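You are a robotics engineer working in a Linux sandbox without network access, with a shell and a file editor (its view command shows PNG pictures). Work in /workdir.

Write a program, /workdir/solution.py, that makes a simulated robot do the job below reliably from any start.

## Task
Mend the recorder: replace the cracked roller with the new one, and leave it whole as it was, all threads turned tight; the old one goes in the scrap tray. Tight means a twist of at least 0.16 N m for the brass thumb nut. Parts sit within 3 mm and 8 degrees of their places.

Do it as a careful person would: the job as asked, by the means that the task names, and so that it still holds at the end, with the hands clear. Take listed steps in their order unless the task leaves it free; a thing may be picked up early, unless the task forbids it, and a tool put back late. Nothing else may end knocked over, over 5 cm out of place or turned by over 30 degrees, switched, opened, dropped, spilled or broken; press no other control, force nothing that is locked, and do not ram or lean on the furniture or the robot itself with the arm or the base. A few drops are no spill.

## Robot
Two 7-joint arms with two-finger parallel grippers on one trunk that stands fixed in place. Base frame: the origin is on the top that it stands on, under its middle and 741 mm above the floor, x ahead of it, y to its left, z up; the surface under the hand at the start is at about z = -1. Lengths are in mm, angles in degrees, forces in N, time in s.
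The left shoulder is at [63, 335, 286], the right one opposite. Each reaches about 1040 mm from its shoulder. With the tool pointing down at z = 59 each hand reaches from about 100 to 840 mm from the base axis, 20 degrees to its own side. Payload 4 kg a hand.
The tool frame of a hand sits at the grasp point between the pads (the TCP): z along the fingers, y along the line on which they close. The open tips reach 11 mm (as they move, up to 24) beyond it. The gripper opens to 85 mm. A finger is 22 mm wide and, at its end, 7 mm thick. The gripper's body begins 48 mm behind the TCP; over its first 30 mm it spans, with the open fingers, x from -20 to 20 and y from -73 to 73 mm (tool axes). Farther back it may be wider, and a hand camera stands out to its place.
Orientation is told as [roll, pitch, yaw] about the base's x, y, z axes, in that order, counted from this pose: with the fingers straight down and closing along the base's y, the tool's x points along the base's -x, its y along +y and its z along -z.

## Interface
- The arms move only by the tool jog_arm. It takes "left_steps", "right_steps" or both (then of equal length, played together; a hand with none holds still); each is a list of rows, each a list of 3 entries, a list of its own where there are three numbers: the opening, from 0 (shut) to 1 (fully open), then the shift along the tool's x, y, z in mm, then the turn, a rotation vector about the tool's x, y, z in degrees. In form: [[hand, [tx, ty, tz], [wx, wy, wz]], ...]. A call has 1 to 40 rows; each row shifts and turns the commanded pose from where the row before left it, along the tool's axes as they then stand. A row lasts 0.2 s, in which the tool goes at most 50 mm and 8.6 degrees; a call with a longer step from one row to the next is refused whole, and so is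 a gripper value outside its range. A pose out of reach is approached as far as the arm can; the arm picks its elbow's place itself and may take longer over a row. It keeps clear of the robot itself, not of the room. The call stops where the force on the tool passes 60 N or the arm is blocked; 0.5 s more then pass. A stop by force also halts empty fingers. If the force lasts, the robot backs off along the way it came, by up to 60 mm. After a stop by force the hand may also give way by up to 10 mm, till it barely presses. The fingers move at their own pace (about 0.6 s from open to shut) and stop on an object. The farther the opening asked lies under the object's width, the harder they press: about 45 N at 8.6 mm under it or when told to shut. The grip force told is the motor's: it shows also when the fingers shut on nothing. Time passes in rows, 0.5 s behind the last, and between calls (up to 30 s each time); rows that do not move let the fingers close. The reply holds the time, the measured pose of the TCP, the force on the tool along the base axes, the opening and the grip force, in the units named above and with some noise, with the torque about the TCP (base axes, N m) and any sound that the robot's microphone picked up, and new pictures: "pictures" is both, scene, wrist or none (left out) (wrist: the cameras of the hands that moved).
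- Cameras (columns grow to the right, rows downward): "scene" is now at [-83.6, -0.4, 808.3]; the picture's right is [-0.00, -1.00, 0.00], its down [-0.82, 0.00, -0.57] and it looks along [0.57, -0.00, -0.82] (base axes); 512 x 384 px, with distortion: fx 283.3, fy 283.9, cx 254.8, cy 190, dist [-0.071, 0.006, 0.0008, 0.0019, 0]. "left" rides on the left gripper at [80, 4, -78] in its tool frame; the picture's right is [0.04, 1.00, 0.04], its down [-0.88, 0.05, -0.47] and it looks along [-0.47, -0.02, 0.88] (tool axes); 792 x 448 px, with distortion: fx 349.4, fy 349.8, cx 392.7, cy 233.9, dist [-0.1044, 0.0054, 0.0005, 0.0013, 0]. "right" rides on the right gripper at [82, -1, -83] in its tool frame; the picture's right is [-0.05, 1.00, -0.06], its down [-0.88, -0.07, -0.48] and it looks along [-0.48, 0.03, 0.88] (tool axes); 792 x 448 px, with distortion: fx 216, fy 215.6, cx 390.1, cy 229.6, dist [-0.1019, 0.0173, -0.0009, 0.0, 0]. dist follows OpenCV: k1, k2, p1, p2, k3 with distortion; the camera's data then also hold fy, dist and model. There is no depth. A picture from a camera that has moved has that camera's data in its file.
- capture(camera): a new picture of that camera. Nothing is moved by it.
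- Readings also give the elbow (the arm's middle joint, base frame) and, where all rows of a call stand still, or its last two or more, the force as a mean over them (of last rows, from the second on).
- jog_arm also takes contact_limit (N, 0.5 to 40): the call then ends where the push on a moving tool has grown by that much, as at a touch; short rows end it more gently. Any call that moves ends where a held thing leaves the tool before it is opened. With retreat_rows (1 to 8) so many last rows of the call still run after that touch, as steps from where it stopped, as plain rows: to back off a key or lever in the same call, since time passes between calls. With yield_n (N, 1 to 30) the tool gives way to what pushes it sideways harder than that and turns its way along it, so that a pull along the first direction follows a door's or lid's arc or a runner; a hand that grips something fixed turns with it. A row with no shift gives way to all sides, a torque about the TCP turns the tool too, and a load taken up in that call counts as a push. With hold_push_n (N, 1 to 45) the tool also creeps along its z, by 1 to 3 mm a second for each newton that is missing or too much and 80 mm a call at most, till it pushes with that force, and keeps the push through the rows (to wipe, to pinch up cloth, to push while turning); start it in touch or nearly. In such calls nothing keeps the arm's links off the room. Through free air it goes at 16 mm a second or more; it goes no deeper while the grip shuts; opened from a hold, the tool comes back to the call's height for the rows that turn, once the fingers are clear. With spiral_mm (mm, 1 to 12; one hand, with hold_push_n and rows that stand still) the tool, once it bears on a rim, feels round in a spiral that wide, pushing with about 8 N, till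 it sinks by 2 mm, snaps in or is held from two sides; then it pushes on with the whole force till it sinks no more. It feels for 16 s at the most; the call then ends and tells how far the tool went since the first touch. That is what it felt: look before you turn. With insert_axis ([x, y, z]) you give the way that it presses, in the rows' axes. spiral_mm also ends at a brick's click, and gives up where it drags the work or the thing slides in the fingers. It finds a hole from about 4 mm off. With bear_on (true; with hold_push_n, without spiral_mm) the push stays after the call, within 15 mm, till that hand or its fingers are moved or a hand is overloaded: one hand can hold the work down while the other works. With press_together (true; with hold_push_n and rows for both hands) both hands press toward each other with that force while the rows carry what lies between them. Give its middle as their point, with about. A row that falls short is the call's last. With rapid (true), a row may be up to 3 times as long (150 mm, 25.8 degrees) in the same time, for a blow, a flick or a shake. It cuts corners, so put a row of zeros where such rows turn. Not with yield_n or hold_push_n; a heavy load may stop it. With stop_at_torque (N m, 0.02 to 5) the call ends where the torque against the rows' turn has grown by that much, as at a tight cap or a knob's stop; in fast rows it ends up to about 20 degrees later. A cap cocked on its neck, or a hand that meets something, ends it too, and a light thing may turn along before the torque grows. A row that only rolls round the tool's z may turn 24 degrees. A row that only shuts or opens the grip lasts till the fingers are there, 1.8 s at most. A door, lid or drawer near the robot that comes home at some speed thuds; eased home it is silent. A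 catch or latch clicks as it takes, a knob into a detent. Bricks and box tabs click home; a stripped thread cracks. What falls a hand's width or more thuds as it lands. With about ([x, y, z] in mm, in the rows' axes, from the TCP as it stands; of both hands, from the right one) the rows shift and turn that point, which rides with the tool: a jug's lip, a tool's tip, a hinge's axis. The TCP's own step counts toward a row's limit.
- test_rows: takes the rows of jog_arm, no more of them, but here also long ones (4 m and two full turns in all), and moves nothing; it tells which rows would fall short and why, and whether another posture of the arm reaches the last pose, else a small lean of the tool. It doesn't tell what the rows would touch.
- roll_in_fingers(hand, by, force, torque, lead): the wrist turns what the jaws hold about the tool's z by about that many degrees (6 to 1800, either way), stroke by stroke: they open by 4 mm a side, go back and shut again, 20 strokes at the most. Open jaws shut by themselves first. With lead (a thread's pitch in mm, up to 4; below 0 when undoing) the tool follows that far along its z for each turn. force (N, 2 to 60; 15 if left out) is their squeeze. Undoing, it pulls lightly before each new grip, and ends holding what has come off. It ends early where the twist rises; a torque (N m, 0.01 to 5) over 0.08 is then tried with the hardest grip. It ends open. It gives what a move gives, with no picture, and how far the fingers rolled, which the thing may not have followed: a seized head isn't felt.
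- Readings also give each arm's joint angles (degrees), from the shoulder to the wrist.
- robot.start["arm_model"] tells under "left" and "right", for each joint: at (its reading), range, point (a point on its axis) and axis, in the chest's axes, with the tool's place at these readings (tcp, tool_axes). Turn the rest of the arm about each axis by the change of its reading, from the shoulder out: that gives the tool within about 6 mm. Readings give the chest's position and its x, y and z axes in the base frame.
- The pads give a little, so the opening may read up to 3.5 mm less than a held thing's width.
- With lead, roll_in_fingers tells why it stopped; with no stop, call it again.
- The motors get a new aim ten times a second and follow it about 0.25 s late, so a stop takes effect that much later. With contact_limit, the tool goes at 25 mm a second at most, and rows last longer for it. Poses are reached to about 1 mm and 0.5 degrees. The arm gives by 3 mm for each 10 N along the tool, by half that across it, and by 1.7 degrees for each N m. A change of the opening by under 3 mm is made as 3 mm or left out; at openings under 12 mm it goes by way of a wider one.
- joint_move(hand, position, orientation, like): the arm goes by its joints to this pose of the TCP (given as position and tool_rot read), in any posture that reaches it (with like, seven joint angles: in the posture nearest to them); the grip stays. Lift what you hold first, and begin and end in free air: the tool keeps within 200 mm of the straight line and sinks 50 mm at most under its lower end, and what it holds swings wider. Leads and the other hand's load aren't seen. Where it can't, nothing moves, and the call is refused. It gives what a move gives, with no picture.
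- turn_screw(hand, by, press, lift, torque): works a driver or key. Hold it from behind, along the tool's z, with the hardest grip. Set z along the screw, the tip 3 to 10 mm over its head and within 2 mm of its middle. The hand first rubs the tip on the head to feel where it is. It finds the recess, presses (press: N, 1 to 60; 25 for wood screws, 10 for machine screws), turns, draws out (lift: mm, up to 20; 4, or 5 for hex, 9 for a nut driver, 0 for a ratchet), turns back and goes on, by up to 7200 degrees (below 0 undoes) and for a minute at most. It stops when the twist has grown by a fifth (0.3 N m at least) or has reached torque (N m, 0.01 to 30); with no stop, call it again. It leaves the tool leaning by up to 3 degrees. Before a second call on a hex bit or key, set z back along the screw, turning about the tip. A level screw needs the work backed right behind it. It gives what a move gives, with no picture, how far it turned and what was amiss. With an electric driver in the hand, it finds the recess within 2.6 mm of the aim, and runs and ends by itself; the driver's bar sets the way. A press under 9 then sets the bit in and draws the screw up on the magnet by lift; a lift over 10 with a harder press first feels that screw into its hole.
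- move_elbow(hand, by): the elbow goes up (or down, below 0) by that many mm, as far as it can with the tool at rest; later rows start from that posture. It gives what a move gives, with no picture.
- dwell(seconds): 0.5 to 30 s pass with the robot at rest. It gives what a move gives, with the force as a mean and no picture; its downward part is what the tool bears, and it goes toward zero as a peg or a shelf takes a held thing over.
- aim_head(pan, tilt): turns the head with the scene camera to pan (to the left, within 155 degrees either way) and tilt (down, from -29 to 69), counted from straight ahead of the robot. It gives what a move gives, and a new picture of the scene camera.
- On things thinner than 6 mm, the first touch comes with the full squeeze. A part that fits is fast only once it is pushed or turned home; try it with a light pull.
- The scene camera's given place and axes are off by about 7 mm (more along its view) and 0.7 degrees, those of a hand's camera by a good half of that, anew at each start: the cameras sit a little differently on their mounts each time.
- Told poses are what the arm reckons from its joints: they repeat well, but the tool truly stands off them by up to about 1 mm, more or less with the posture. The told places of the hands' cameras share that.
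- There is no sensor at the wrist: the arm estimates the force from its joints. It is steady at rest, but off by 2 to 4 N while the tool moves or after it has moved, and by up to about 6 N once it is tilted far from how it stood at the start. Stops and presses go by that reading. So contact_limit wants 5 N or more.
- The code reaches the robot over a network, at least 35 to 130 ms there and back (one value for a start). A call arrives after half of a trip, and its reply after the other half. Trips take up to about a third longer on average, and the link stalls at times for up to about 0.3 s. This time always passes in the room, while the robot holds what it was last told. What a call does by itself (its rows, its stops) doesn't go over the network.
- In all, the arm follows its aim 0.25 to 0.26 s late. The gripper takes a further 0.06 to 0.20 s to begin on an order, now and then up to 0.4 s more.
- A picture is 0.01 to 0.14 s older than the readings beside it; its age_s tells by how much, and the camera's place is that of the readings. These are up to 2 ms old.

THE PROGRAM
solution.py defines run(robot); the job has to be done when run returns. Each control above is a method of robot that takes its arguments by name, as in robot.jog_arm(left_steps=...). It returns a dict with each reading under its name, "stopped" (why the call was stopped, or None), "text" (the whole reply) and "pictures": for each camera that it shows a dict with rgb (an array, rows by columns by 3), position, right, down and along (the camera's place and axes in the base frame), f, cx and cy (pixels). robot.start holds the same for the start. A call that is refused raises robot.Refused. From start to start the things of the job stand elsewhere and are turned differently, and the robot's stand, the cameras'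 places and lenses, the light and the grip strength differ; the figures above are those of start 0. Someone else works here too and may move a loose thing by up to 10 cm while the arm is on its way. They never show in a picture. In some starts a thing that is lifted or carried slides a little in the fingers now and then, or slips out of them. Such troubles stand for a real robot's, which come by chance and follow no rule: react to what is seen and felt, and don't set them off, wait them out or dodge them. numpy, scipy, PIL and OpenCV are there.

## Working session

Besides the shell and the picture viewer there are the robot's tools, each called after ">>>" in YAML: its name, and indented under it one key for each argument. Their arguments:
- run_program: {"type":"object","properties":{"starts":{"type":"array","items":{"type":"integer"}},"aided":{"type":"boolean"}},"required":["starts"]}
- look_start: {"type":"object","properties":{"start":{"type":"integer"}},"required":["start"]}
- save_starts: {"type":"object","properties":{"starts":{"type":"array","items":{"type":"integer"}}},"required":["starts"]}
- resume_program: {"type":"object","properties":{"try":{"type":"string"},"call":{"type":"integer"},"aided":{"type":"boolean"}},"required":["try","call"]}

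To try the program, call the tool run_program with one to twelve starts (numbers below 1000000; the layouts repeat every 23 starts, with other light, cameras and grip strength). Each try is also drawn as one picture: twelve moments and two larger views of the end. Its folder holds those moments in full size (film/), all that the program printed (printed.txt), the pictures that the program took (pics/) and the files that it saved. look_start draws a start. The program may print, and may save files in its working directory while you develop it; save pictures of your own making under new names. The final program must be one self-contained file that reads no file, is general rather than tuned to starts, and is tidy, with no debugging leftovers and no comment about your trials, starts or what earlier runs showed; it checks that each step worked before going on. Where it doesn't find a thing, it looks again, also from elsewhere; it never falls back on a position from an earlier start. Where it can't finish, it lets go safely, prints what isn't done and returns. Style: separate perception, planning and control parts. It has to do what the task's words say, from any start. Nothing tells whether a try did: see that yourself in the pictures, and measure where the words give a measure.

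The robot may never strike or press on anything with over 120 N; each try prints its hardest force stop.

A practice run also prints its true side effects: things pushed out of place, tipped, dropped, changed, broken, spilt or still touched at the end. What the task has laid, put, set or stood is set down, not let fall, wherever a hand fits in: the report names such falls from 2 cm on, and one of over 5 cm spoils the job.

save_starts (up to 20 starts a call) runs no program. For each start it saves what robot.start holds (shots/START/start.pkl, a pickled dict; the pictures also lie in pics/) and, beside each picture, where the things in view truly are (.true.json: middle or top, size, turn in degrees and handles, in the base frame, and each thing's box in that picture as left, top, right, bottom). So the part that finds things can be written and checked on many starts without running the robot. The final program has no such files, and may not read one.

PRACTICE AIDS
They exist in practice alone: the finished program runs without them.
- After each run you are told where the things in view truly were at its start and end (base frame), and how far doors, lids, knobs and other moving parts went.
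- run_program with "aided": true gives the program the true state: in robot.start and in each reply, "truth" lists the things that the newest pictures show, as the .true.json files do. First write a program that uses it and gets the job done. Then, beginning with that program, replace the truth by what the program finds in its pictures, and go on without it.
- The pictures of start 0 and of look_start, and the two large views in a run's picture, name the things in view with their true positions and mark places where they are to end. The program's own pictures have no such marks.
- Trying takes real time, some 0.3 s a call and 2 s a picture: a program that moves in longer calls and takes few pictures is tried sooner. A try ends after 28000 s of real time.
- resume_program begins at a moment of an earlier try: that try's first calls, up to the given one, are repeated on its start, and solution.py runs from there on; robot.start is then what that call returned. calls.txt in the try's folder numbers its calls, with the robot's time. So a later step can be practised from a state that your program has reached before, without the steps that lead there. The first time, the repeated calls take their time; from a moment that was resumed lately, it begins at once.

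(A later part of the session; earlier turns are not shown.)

>>> run_program:
  starts: [207,208,209,210,211,212,213,214,215,216,217,222]
  aided: false

```text
start 207: the program ran to its end; ended at 1432 s after 789 calls; force stops 0; side effects: none; picture: runs/063_start207/film.png
truly, at the start (base frame, mm): new roller middle [497.0, -197.0, 16.0], turned -45.0 degrees; head cover middle [579.0, -16.0, 100.0], turned 97.0 degrees; brass thumb nut middle [586.0, -68.0, 126.0], turned 97.0 degrees; brass thumb nut middle [573.0, 36.0, 126.0], turned 97.0 degrees; reel scrap top [483.0, -296.0, 14.0], turned 156.0 degrees; recorder leaflet middle [209.0, -10.0, 124.0], turned 92.0 degrees; scrap tray middle [483.0, -296.0, 21.0], turned 156.0 degrees; reel tape recorder middle [522.0, -23.0, 70.0], turned 97.0 degrees; recorder project board middle [535.0, 1.0, 11.0], turned 85.0 degrees; tour t-shirt middle [275.0, -465.0, 34.0], its own corners (two of the hem, then the upper outer ends) [[255.0, -403.0, 0.0], [298.0, -457.0, 0.0], [255.0, -569.0, 0.0], [234.0, -485.0, 0.0]], the middle of its top edge [251.0, -478.0, 75.0], 17% lying open
truly, at the end (base frame, mm): head cover middle [581.0, -16.0, 100.0], turned 97.0 degrees; brass thumb nut middle [587.0, -68.0, 126.0], turned -19.0 degrees; brass thumb nut middle [573.0, 36.0, 126.0], turned -34.0 degrees; cracked roller middle [485.0, -297.0, 20.0], turned 110.0 degrees; reel scrap top [483.0, -295.0, 14.0], turned 156.0 degrees; orange patch plug middle [426.0, 452.0, 6.0], turned -14.0 degrees; red patch plug middle [465.0, 448.0, 6.0], turned -176.0 degrees; orange patch plug middle [390.0, 455.0, 6.0], turned -172.0 degrees; tour t-shirt middle [275.0, -465.0, 34.0], its own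 corners (two of the hem, then the upper outer ends) [[255.0, -403.0, 0.0], [298.0, -457.0, 0.0], [255.0, -569.0, 0.0], [234.0, -485.0, 0.0]], the middle of its top edge [251.0, -478.0, 75.0], 17% lying open; red patch plug middle [501.0, 445.0, 6.0], turned -37.0 degrees; orange patch lead middle [417.0, 563.0, 2.0]; red patch lead middle [492.0, 556.0, 2.0]; scrap tray middle [483.0, -295.0, 21.0], turned 156.0 degrees
The new roller is in, the recorder is whole again and the cracked roller is in the scrap tray.

start 208: the program ran to its end; ended at 1415 s after 898 calls; force stops 0; side effects: none; picture: runs/063_start208/film.png
truly, at the start (base frame, mm): head cover middle [550.0, 172.0, 95.0], turned 85.0 degrees; brass thumb nut middle [546.0, 120.0, 121.0], turned 85.0 degrees; brass thumb nut middle [554.0, 225.0, 121.0], turned 85.0 degrees; reel scrap top [527.0, -149.0, 9.0], turned -150.0 degrees; recorder leaflet middle [261.0, 316.0, 121.0], turned 82.0 degrees; reel tape recorder middle [492.0, 177.0, 64.0], turned 85.0 degrees; recorder project board middle [509.0, 168.0, 6.0], turned 86.0 degrees; scrap tray middle [527.0, -149.0, 16.0], turned -150.0 degrees; tour t-shirt middle [256.0, -301.0, 28.0], its own corners (two of the hem, then the upper outer ends) [[236.0, -239.0, -5.0], [279.0, -293.0, -5.0], [237.0, -406.0, -5.0], [215.0, -323.0, -6.0]], the middle of its top edge [233.0, -315.0, 70.0], 17% lying open
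truly, at the end (base frame, mm): head cover middle [550.0, 172.0, 95.0], turned 85.0 degrees; brass thumb nut middle [546.0, 119.0, 121.0], turned -36.0 degrees; brass thumb nut middle [555.0, 224.0, 121.0], turned 97.0 degrees; cracked roller middle [528.0, -149.0, 15.0], turned 30.0 degrees; reel scrap top [528.0, -150.0, 9.0], turned -150.0 degrees; recorder leaflet middle [261.0, 316.0, 121.0], turned 82.0 degrees; red patch plug middle [475.0, 575.0, 0.0], turned -14.0 degrees; red patch plug middle [411.0, 609.0, 0.0], turned 163.0 degrees; tour t-shirt middle [256.0, -301.0, 28.0], its own corners (two of the hem, then the upper outer ends) [[236.0, -239.0, -5.0], [279.0, -293.0, -5.0], [237.0, -406.0, -5.0], [215.0, -323.0, -6.0]], the middle of its top edge [233.0, -315.0, 70.0], 17% lying open; orange patch plug middle [394.0, 617.0, 0.0], turned 7.0 degrees; orange patch plug middle [316.0, 592.0, 0.0], turned -175.0 degrees; reel tape recorder middle [493.0, 177.0, 64.0], turned 85.0 degrees
The new roller is in, the recorder is whole again and the cracked roller is in the scrap tray.

start 209: the program ran to its end; ended at 1560 s after 999 calls; force stops 0; side effects: none; picture: runs/063_start209/film.png
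truly, at the start (base frame, mm): new roller middle [512.0, -191.0, 20.0], turned -63.0 degrees; head cover middle [546.0, 39.0, 102.0], turned 95.0 degrees; brass thumb nut middle [550.0, -16.0, 128.0], turned 95.0 degrees; brass thumb nut middle [541.0, 93.0, 128.0], turned 95.0 degrees; reel scrap top [405.0, -183.0, 12.0], turned 0.0 degrees; reel tape recorder middle [485.0, 34.0, 70.0], turned 95.0 degrees; scrap tray middle [405.0, -183.0, 19.0], turned 0.0 degrees; recorder project board middle [510.0, 50.0, 9.0], turned 87.0 degrees; recorder leaflet middle [186.0, -22.0, 126.0], turned 92.0 degrees; tour t-shirt middle [265.0, -423.0, 31.0], its own corners (two of the hem, then the upper outer ends) [[244.0, -362.0, -2.0], [288.0, -415.0, -2.0], [248.0, -528.0, -2.0], [224.0, -445.0, -3.0]], the middle of its top edge [242.0, -438.0, 73.0], 17% lying open
truly, at the end (base frame, mm): head cover middle [546.0, 38.0, 102.0], turned 95.0 degrees; brass thumb nut middle [550.0, -16.0, 128.0], turned -151.0 degrees; brass thumb nut middle [541.0, 93.0, 128.0], turned -34.0 degrees; cracked roller middle [404.0, -184.0, 18.0], turned -11.0 degrees; reel scrap top [405.0, -184.0, 12.0], turned 0.0 degrees; red patch plug middle [427.0, 496.0, 3.0], turned -174.0 degrees; red patch plug middle [463.0, 494.0, 3.0], turned -41.0 degrees; orange patch plug middle [388.0, 498.0, 3.0], turned -13.0 degrees; tour t-shirt middle [265.0, -423.0, 31.0], its own corners (two of the hem, then the upper outer ends) [[244.0, -362.0, -2.0], [288.0, -415.0, -2.0], [248.0, -528.0, -2.0], [224.0, -445.0, -3.0]], the middle of its top edge [242.0, -438.0, 73.0], 17% lying open; orange patch plug middle [352.0, 500.0, 3.0], turned -167.0 degrees; red patch lead middle [451.0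, 604.0, -1.0]; orange patch lead middle [376.0, 608.0, -1.0]
The new roller is in, the recorder is whole again and the cracked roller is in the scrap tray.

start 210: the program ran to its end; ended at 1486 s after 856 calls; force stops 0; side effects: none; picture: runs/063_start210/film.png
truly, at the start (base frame, mm): new roller middle [566.0, -196.0, 22.0], turned 40.0 degrees; head cover middle [576.0, 57.0, 101.0], turned 103.0 degrees; brass thumb nut middle [588.0, 5.0, 127.0], turned 103.0 degrees; brass thumb nut middle [563.0, 108.0, 127.0], turned 103.0 degrees; reel scrap top [472.0, -212.0, 15.0], turned -80.0 degrees; reel tape recorder middle [519.0, 43.0, 70.0], turned 103.0 degrees; recorder leaflet middle [256.0, 39.0, 129.0], turned 87.0 degrees; recorder project board middle [541.0, 25.0, 11.0], turned 92.0 degrees; scrap tray middle [472.0, -212.0, 22.0], turned -80.0 degrees; tour t-shirt middle [342.0, -469.0, 34.0], its own corners (two of the hem, then the upper outer ends) [[315.0, -410.0, 1.0], [364.0, -459.0, 1.0], [335.0, -575.0, 1.0], [304.0, -495.0, 0.0]], the middle of its top edge [321.0, -486.0, 76.0], 17% lying open
truly, at the end (base frame, mm): head cover middle [576.0, 56.0, 101.0], turned 104.0 degrees; brass thumb nut middle [588.0, 6.0, 127.0], turned -30.0 degrees; brass thumb nut middle [563.0, 108.0, 127.0], turned 83.0 degrees; cracked roller middle [472.0, -211.0, 20.0], turned 53.0 degrees; reel scrap top [472.0, -212.0, 15.0], turned -81.0 degrees; tour t-shirt middle [342.0, -469.0, 34.0], its own corners (two of the hem, then the upper outer ends) [[315.0, -410.0, 1.0], [364.0, -459.0, 1.0], [335.0, -575.0, 1.0], [304.0, -495.0, 0.0]], the middle of its top edge [321.0, -486.0, 76.0], 17% lying open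; red patch plug middle [486.0, 467.0, 6.0], turned -13.0 degrees; red patch plug middle [390.0, 511.0, 6.0], turned 154.0 degrees; orange patch plug middle [345.0, 466.0, 6.0], turned 0.0 degrees; orange patch plug middle [302.0, 482.0, 6.0], turned 143.0 degrees; orange patch lead middle [357.0, 574.0, 2.0]; red patch lead middle [479.0, 588.0, 2.0]; scrap tray middle [472.0, -212.0, 22.0], turned -81.0 degrees
The new roller is in, the recorder is whole again and the cracked roller is in the scrap tray.

start 211: the program ran to its end; ended at 1549 s after 976 calls; force stops 0; side effects: none; picture: runs/063_start211/film.png
truly, at the start (base frame, mm): new roller middle [567.0, -285.0, 17.0], turned -56.0 degrees; head cover middle [564.0, -94.0, 105.0], turned 86.0 degrees; brass thumb nut middle [560.0, -148.0, 131.0], turned 86.0 degrees; brass thumb nut middle [568.0, -40.0, 131.0], turned 86.0 degrees; reel scrap top [419.0, -359.0, 15.0], turned 3.0 degrees; reel tape recorder middle [503.0, -90.0, 73.0], turned 86.0 degrees; recorder leaflet middle [228.0, -65.0, 129.0], turned 81.0 degrees; scrap tray middle [419.0, -359.0, 22.0], turned 3.0 degrees; recorder project board middle [524.0, -108.0, 12.0], turned 88.0 degrees
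truly, at the end (base frame, mm): head cover middle [563.0, -95.0, 105.0], turned 86.0 degrees; brass thumb nut middle [560.0, -149.0, 131.0], turned 77.0 degrees; brass thumb nut middle [568.0, -40.0, 131.0], turned 59.0 degrees; cracked roller middle [418.0, -357.0, 21.0], turned -5.0 degrees; reel scrap top [419.0, -359.0, 15.0], turned 3.0 degrees; scrap tray middle [419.0, -359.0, 22.0], turned 3.0 degrees; red patch lead middle [432.0, 451.0, 2.0]; orange patch lead middle [375.0, 447.0, 2.0]; red patch plug middle [456.0, 348.0, 7.0], turned -151.0 degrees; red patch plug middle [429.0, 335.0, 7.0], turned -8.0 degrees; orange patch plug middle [390.0, 336.0, 7.0], turned -10.0 degrees; tour t-shirt middle [290.0, -587.0, 35.0], its own corners (two of the hem, then the upper outer ends) [[267.0, -526.0, 1.0], [313.0, -578.0, 1.0], [276.0, -692.0, 1.0], [250.0, -610.0, 1.0]], the middle of its top edge [268.0, -602.0, 76.0], 17% lying open; orange patch plug middle [354.0, 337.0, 7.0], turned -169.0 degrees
The new roller is in, the recorder is whole again and the cracked roller is in the scrap tray.

start 212: the program ran to its end; ended at 1758 s after 1145 calls; force stops 0; side effects: none; picture: runs/063_start212/film.png
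truly, at the start (base frame, mm): new roller middle [504.0, -164.0, 9.0], turned -3.0 degrees; head cover middle [561.0, 0.0, 93.0], turned 84.0 degrees; brass thumb nut middle [555.0, -52.0, 119.0], turned 84.0 degrees; brass thumb nut middle [567.0, 52.0, 119.0], turned 84.0 degrees; reel scrap top [406.0, -203.0, 8.0], turned 175.0 degrees; recorder leaflet middle [186.0, 18.0, 115.0], turned 83.0 degrees; scrap tray middle [406.0, -203.0, 15.0], turned 175.0 degrees; reel tape recorder middle [503.0, 6.0, 63.0], turned 84.0 degrees
truly, at the end (base frame, mm): head cover middle [561.0, -1.0, 93.0], turned 84.0 degrees; brass thumb nut middle [555.0, -53.0, 119.0], turned 105.0 degrees; brass thumb nut middle [567.0, 52.0, 119.0], turned -143.0 degrees; cracked roller middle [406.0, -203.0, 13.0], turned -12.0 degrees; reel scrap top [407.0, -204.0, 8.0], turned 175.0 degrees; red patch plug middle [429.0, 448.0, -1.0], turned -174.0 degrees; red patch plug middle [465.0, 446.0, -1.0], turned -39.0 degrees; orange patch plug middle [390.0, 450.0, -1.0], turned -12.0 degrees; tour t-shirt middle [267.0, -471.0, 27.0], its own corners (two of the hem, then the upper outer ends) [[246.0, -410.0, -7.0], [290.0, -463.0, -7.0], [250.0, -576.0, -6.0], [227.0, -493.0, -7.0]], the middle of its top edge [244.0, -486.0, 69.0], 17% lying open; orange patch plug middle [354.0, 452.0, -1.0], turned -168.0 degrees; red patch lead middle [453.0, 556.0, -5.0]; orange patch lead middle [377.0, 560.0, -5.0]; scrap tray middle [407.0, -204.0, 15.0], turned 175.0 degrees
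The new roller is in, the recorder is whole again and the cracked roller is in the scrap tray.

start 213: the program ran to its end; ended at 1377 s after 793 calls; force stops 0; side effects: none; picture: runs/063_start213/film.png
truly, at the start (base frame, mm): new roller middle [645.0, -80.0, 11.0], turned -36.0 degrees; head cover middle [558.0, -38.0, 96.0], turned 79.0 degrees; brass thumb nut middle [548.0, -90.0, 122.0], turned 79.0 degrees; brass thumb nut middle [568.0, 14.0, 122.0], turned 79.0 degrees; reel scrap top [513.0, -339.0, 11.0], turned -174.0 degrees; reel tape recorder middle [501.0, -27.0, 65.0], turned 79.0 degrees; scrap tray middle [512.0, -340.0, 18.0], turned -174.0 degrees; tour t-shirt middle [262.0, -503.0, 29.0], its own corners (two of the hem, then the upper outer ends) [[243.0, -441.0, -5.0], [286.0, -495.0, -5.0], [242.0, -607.0, -4.0], [221.0, -523.0, -5.0]], the middle of its top edge [239.0, -516.0, 71.0], 17% lying open; recorder project board middle [524.0, -38.0, 6.0], turned 85.0 degrees; recorder leaflet middle [207.0, -27.0, 120.0], turned 100.0 degrees
truly, at the end (base frame, mm): head cover middle [559.0, -39.0, 96.0], turned 79.0 degrees; brass thumb nut middle [549.0, -90.0, 122.0], turned -54.0 degrees; brass thumb nut middle [568.0, 13.0, 122.0], turned 69.0 degrees; cracked roller middle [513.0, -341.0, 17.0], turned -1.0 degrees; reel scrap top [513.0, -341.0, 11.0], turned -174.0 degrees; orange patch plug middle [417.0, 413.0, 1.0], turned -12.0 degrees; red patch plug middle [456.0, 410.0, 1.0], turned -13.0 degrees; orange patch plug middle [381.0, 416.0, 1.0], turned -174.0 degrees; red patch plug middle [487.0, 424.0, 1.0], turned 172.0 degrees; tour t-shirt middle [262.0, -503.0, 29.0], its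 own corners (two of the hem, then the upper outer ends) [[243.0, -441.0, -5.0], [286.0, -495.0, -5.0], [242.0, -607.0, -4.0], [221.0, -523.0, -5.0]], the middle of its top edge [239.0, -516.0, 71.0], 17% lying open; scrap tray middle [513.0, -341.0, 18.0], turned -174.0 degrees; orange patch lead middle [408.0, 524.0, -3.0]; red patch lead middle [476.0, 526.0, -3.0]
The new roller is in, the recorder is whole again and the cracked roller is in the scrap tray.

start 214: the program ran to its end; ended at 1564 s after 919 calls; force stops 0; side effects: none; picture: runs/063_start214/film.png
truly, at the start (base frame, mm): new roller middle [592.0, -146.0, 14.0], turned 19.0 degrees; head cover middle [548.0, 161.0, 101.0], turned 102.0 degrees; brass thumb nut middle [560.0, 108.0, 128.0], turned 102.0 degrees; brass thumb nut middle [536.0, 214.0, 128.0], turned 102.0 degrees; reel scrap top [445.0, -123.0, 12.0], turned 37.0 degrees; scrap tray middle [445.0, -123.0, 19.0], turned 37.0 degrees; reel tape recorder middle [489.0, 148.0, 70.0], turned 102.0 degrees; recorder leaflet middle [203.0, 31.0, 120.0], turned 94.0 degrees; recorder project board middle [501.0, 134.0, 9.0], turned 96.0 degrees; tour t-shirt middle [336.0, -373.0, 31.0], its own corners (two of the hem, then the upper outer ends) [[305.0, -316.0, -2.0], [357.0, -361.0, -2.0], [336.0, -479.0, -2.0], [300.0, -401.0, -3.0]], the middle of its top edge [316.0, -391.0, 73.0], 17% lying open
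truly, at the end (base frame, mm): head cover middle [549.0, 160.0, 101.0], turned 102.0 degrees; brass thumb nut middle [561.0, 108.0, 128.0], turned -112.0 degrees; brass thumb nut middle [538.0, 214.0, 128.0], turned 7.0 degrees; cracked roller middle [447.0, -122.0, 18.0], turned 11.0 degrees; reel scrap top [446.0, -124.0, 12.0], turned 37.0 degrees; tour t-shirt middle [336.0, -373.0, 31.0], its own corners (two of the hem, then the upper outer ends) [[305.0, -316.0, -2.0], [357.0, -361.0, -2.0], [336.0, -479.0, -2.0], [300.0, -401.0, -3.0]], the middle of its top edge [316.0, -391.0, 73.0], 17% lying open; red patch plug middle [360.0, 554.0, 3.0], turned -35.0 degrees; red patch plug middle [346.0, 560.0, 3.0], turned -62.0 degrees; orange patch plug middle [307.0, 555.0, 3.0], turned -3.0 degrees; orange patch plug middle [271.0, 552.0, 3.0], turned -160.0 degrees; red patch lead middle [350.0, 666.0, -1.0]
The new roller is in, the recorder is whole again and the cracked roller is in the scrap tray.

start 215: the program ran to its end; ended at 1635 s after 1129 calls; force stops 0; side effects: none; picture: runs/063_start215/film.png
truly, at the start (base frame, mm): head cover middle [569.0, 24.0, 95.0], turned 85.0 degrees; brass thumb nut middle [565.0, -28.0, 121.0], turned 85.0 degrees; brass thumb nut middle [573.0, 75.0, 121.0], turned 85.0 degrees; reel scrap top [443.0, -193.0, 10.0], turned 147.0 degrees; scrap tray middle [443.0, -193.0, 17.0], turned 147.0 degrees; recorder leaflet middle [232.0, -61.0, 124.0], turned 92.0 degrees; reel tape recorder middle [512.0, 28.0, 65.0], turned 85.0 degrees; tour t-shirt middle [318.0, -459.0, 30.0], its own corners (two of the hem, then the upper outer ends) [[291.0, -400.0, -4.0], [340.0, -448.0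, -4.0], [311.0, -565.0, -3.0], [279.0, -484.0, -4.0]], the middle of its top edge [296.0, -475.0, 72.0], 17% lying open; recorder project board middle [517.0, 36.0, 7.0], turned 92.0 degrees
truly, at the end (base frame, mm): head cover middle [572.0, 22.0, 95.0], turned 85.0 degrees; brass thumb nut middle [567.0, -29.0, 121.0], turned 77.0 degrees; brass thumb nut middle [576.0, 75.0, 121.0], turned -112.0 degrees; cracked roller middle [446.0, -192.0, 16.0], turned -39.0 degrees; reel scrap top [445.0, -194.0, 10.0], turned 147.0 degrees; tour t-shirt middle [318.0, -459.0, 30.0], its own corners (two of the hem, then the upper outer ends) [[291.0, -400.0, -4.0], [340.0, -448.0, -4.0], [311.0, -565.0, -3.0], [279.0, -484.0, -4.0]], the middle of its top edge [296.0, -475.0, 72.0], 17% lying open; red patch plug middle [429.0, 472.0, 2.0], turned -28.0 degrees; red patch plug middle [393.0, 471.0, 2.0], turned -171.0 degrees; orange patch plug middle [354.0, 470.0, 2.0], turned -5.0 degrees; orange patch plug middle [318.0, 468.0, 2.0], turned -166.0 degrees; red patch lead middle [406.0, 581.0, -2.0]; orange patch lead middle [331.0, 579.0, -2.0]; scrap tray middle [445.0, -194.0, 17.0], turned 147.0 degrees
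The new roller is in, the recorder is whole again and the cracked roller is in the scrap tray.

start 216: the program ran to its end; ended at 1568 s after 1022 calls; force stops 0; side effects: none; picture: runs/063_start216/film.png
truly, at the start (base frame, mm): new roller middle [527.0, -193.0, 15.0], turned 164.0 degrees; head cover middle [570.0, 32.0, 98.0], turned 90.0 degrees; brass thumb nut middle [570.0, -20.0, 123.0], turned 90.0 degrees; brass thumb nut middle [570.0, 84.0, 123.0], turned 90.0 degrees; reel scrap top [659.0, -183.0, 13.0], turned -110.0 degrees; reel tape recorder middle [513.0, 32.0, 68.0], turned 90.0 degrees; recorder leaflet middle [211.0, 57.0, 128.0], turned 83.0 degrees; recorder project board middle [537.0, 47.0, 10.0], turned 91.0 degrees; red patch plug middle [419.0, 486.0, 4.0], turned -168.0 degrees; orange patch plug middle [379.0, 485.0, 4.0], turned -8.0 degrees; red patch plug middle [455.0, 487.0, 4.0], turned -40.0 degrees
truly, at the end (base frame, mm): head cover middle [571.0, 31.0, 98.0], turned 90.0 degrees; brass thumb nut middle [570.0, -20.0, 123.0], turned -35.0 degrees; brass thumb nut middle [571.0, 84.0, 123.0], turned 152.0 degrees; cracked roller middle [657.0, -181.0, 19.0], turned 59.0 degrees; reel scrap top [660.0, -182.0, 13.0], turned -110.0 degrees; tour t-shirt middle [330.0, -444.0, 33.0], its own corners (two of the hem, then the upper outer ends) [[304.0, -385.0, -1.0], [353.0, -434.0, -1.0], [322.0, -550.0, -1.0], [292.0, -470.0, -1.0]], the middle of its top edge [309.0, -461.0, 75.0], 17% lying open; red patch plug middle [419.0, 486.0, 4.0], turned -168.0 degrees; red patch plug middle [455.0, 487.0, 4.0], turned -40.0 degrees; orange patch plug middle [379.0, 485.0, 4.0], turned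 -8.0 degrees; orange patch plug middle [344.0, 484.0, 4.0], turned -160.0 degrees; red patch lead middle [434.0, 594.0, 1.0]; orange patch lead middle [358.0, 593.0, 1.0]
The new roller is in, the recorder is whole again and the cracked roller is in the scrap tray.

start 217: the program ran to its end; ended at 1380 s after 783 calls; force stops 0; side effects: none; picture: runs/063_start217/film.png
truly, at the start (base frame, mm): new roller middle [568.0, -303.0, 11.0], turned 84.0 degrees; head cover middle [572.0, -14.0, 97.0], turned 85.0 degrees; brass thumb nut middle [567.0, -68.0, 124.0], turned 85.0 degrees; brass thumb nut middle [577.0, 39.0, 124.0], turned 85.0 degrees; reel scrap top [434.0, -224.0, 9.0], turned -163.0 degrees; reel tape recorder middle [513.0, -9.0, 66.0], turned 85.0 degrees; recorder project board middle [516.0, -15.0, 7.0], turned 88.0 degrees; recorder leaflet middle [206.0, 56.0, 120.0], turned 81.0 degrees; scrap tray middle [434.0, -224.0, 16.0], turned -163.0 degrees; tour t-shirt middle [281.0, -494.0, 29.0], its own corners (two of the hem, then the upper outer ends) [[258.0, -433.0, -4.0], [304.0, -485.0, -4.0], [266.0, -599.0, -4.0], [241.0, -517.0, -5.0]], the middle of its top edge [258.0, -509.0, 71.0], 17% lying open
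truly, at the end (base frame, mm): head cover middle [572.0, -16.0, 97.0], turned 85.0 degrees; brass thumb nut middle [567.0, -68.0, 124.0], turned -141.0 degrees; brass thumb nut middle [577.0, 38.0, 124.0], turned -27.0 degrees; cracked roller middle [435.0, -224.0, 15.0], turned 0.0 degrees; reel scrap top [434.0, -224.0, 9.0], turned -163.0 degrees; red patch plug middle [424.0, 427.0, 1.0], turned -178.0 degrees; red patch plug middle [459.0, 426.0, 1.0], turned -17.0 degrees; tour t-shirt middle [281.0, -494.0, 29.0], its own corners (two of the hem, then the upper outer ends) [[258.0, -433.0, -4.0], [304.0, -485.0, -4.0], [266.0, -599.0, -4.0], [241.0, -517.0, -5.0]], the middle of its top edge [258.0, -509.0, 71.0], 17% lying open; orange patch plug middle [346.0, 429.0, 1.0], turned 1.0 degrees; orange patch plug middle [356.0, 393.0, 1.0], turned 166.0 degrees; orange patch lead middle [379.0, 515.0, -3.0]; red patch lead middle [446.0, 537.0, -3.0]; scrap tray middle [434.0, -224.0, 16.0], turned -163.0 degrees
The new roller is in, the recorder is whole again and the cracked roller is in the scrap tray.

start 222: the program ran to its end; ended at 1489 s after 955 calls; force stops 0; side effects: none; picture: runs/063_start222/film.png
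truly, at the start (base frame, mm): new roller middle [634.0, -91.0, 17.0], turned -167.0 degrees; head cover middle [517.0, -5.0, 104.0], turned 87.0 degrees; brass thumb nut middle [514.0, -59.0, 130.0], turned 87.0 degrees; brass thumb nut middle [520.0, 48.0, 130.0], turned 87.0 degrees; reel scrap top [435.0, -219.0, 15.0], turned 174.0 degrees; reel tape recorder middle [457.0, -2.0, 72.0], turned 87.0 degrees; recorder project board middle [500.0, 0.0, 12.0], turned 88.0 degrees; recorder leaflet middle [214.0, -32.0, 129.0], turned 93.0 degrees; scrap tray middle [435.0, -219.0, 22.0], turned 174.0 degrees
truly, at the end (base frame, mm): head cover middle [519.0, -6.0, 104.0], turned 86.0 degrees; brass thumb nut middle [515.0, -59.0, 130.0], turned 112.0 degrees; brass thumb nut middle [522.0, 48.0, 130.0], turned -68.0 degrees; cracked roller middle [436.0, -220.0, 21.0], turned -11.0 degrees; reel scrap top [435.0, -220.0, 15.0], turned 174.0 degrees; red patch plug middle [431.0, 429.0, 6.0], turned 66.0 degrees; red patch plug middle [434.0, 478.0, 6.0], turned -42.0 degrees; orange patch plug middle [369.0, 446.0, 6.0], turned -10.0 degrees; tour t-shirt middle [263.0, -478.0, 34.0], its own corners (two of the hem, then the upper outer ends) [[241.0, -417.0, 1.0], [286.0, -470.0, 1.0], [248.0, -583.0, 1.0], [223.0, -501.0, 0.0]], the middle of its top edge [241.0, -493.0, 76.0], 17% lying open; orange patch plug middle [333.0, 447.0, 6.0], turned -167.0 degrees; red patch lead middle [435.0, 553.0, 5.0]; orange patch lead middle [354.0, 555.0, 2.0]; scrap tray middle [435.0, -220.0, 22.0], turned 174.0 degrees
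The new roller is in, the recorder is whole again and the cracked roller is in the scrap tray.
```

View /workdir/runs/063_start212/film.png

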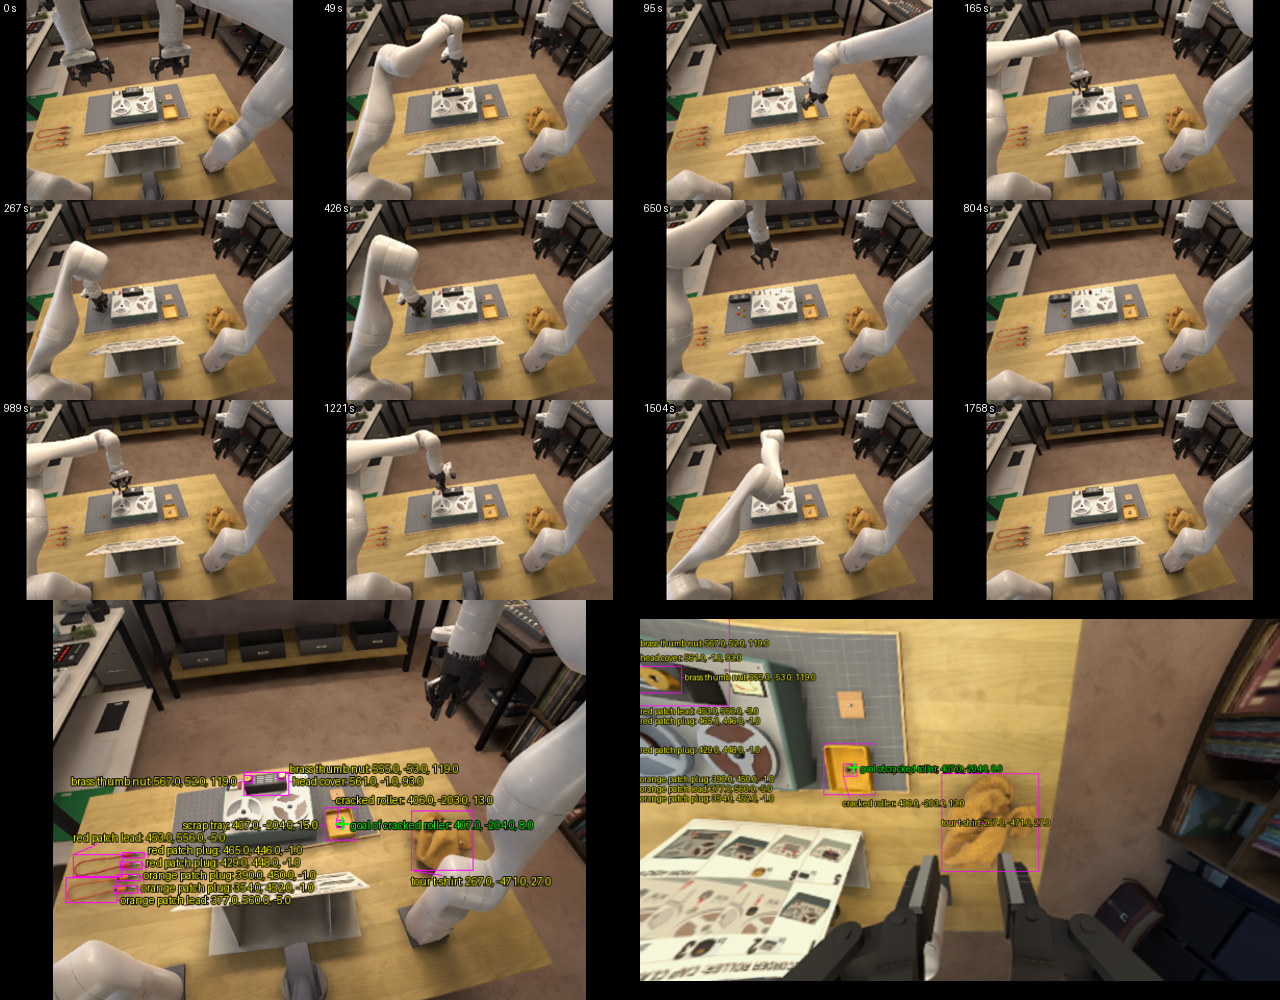

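```bash
cd /workdir && cmp solution.py dev/final_v4.py && for d in runs/063_*; do echo -n "${d#runs/063_start}:$(grep -c capture $d/calls.txt) "; done
```

```text
207:66 208:64 209:80 210:84 211:64 212:65 213:67 214:76 215:64 216:64 217:65 222:67 
```

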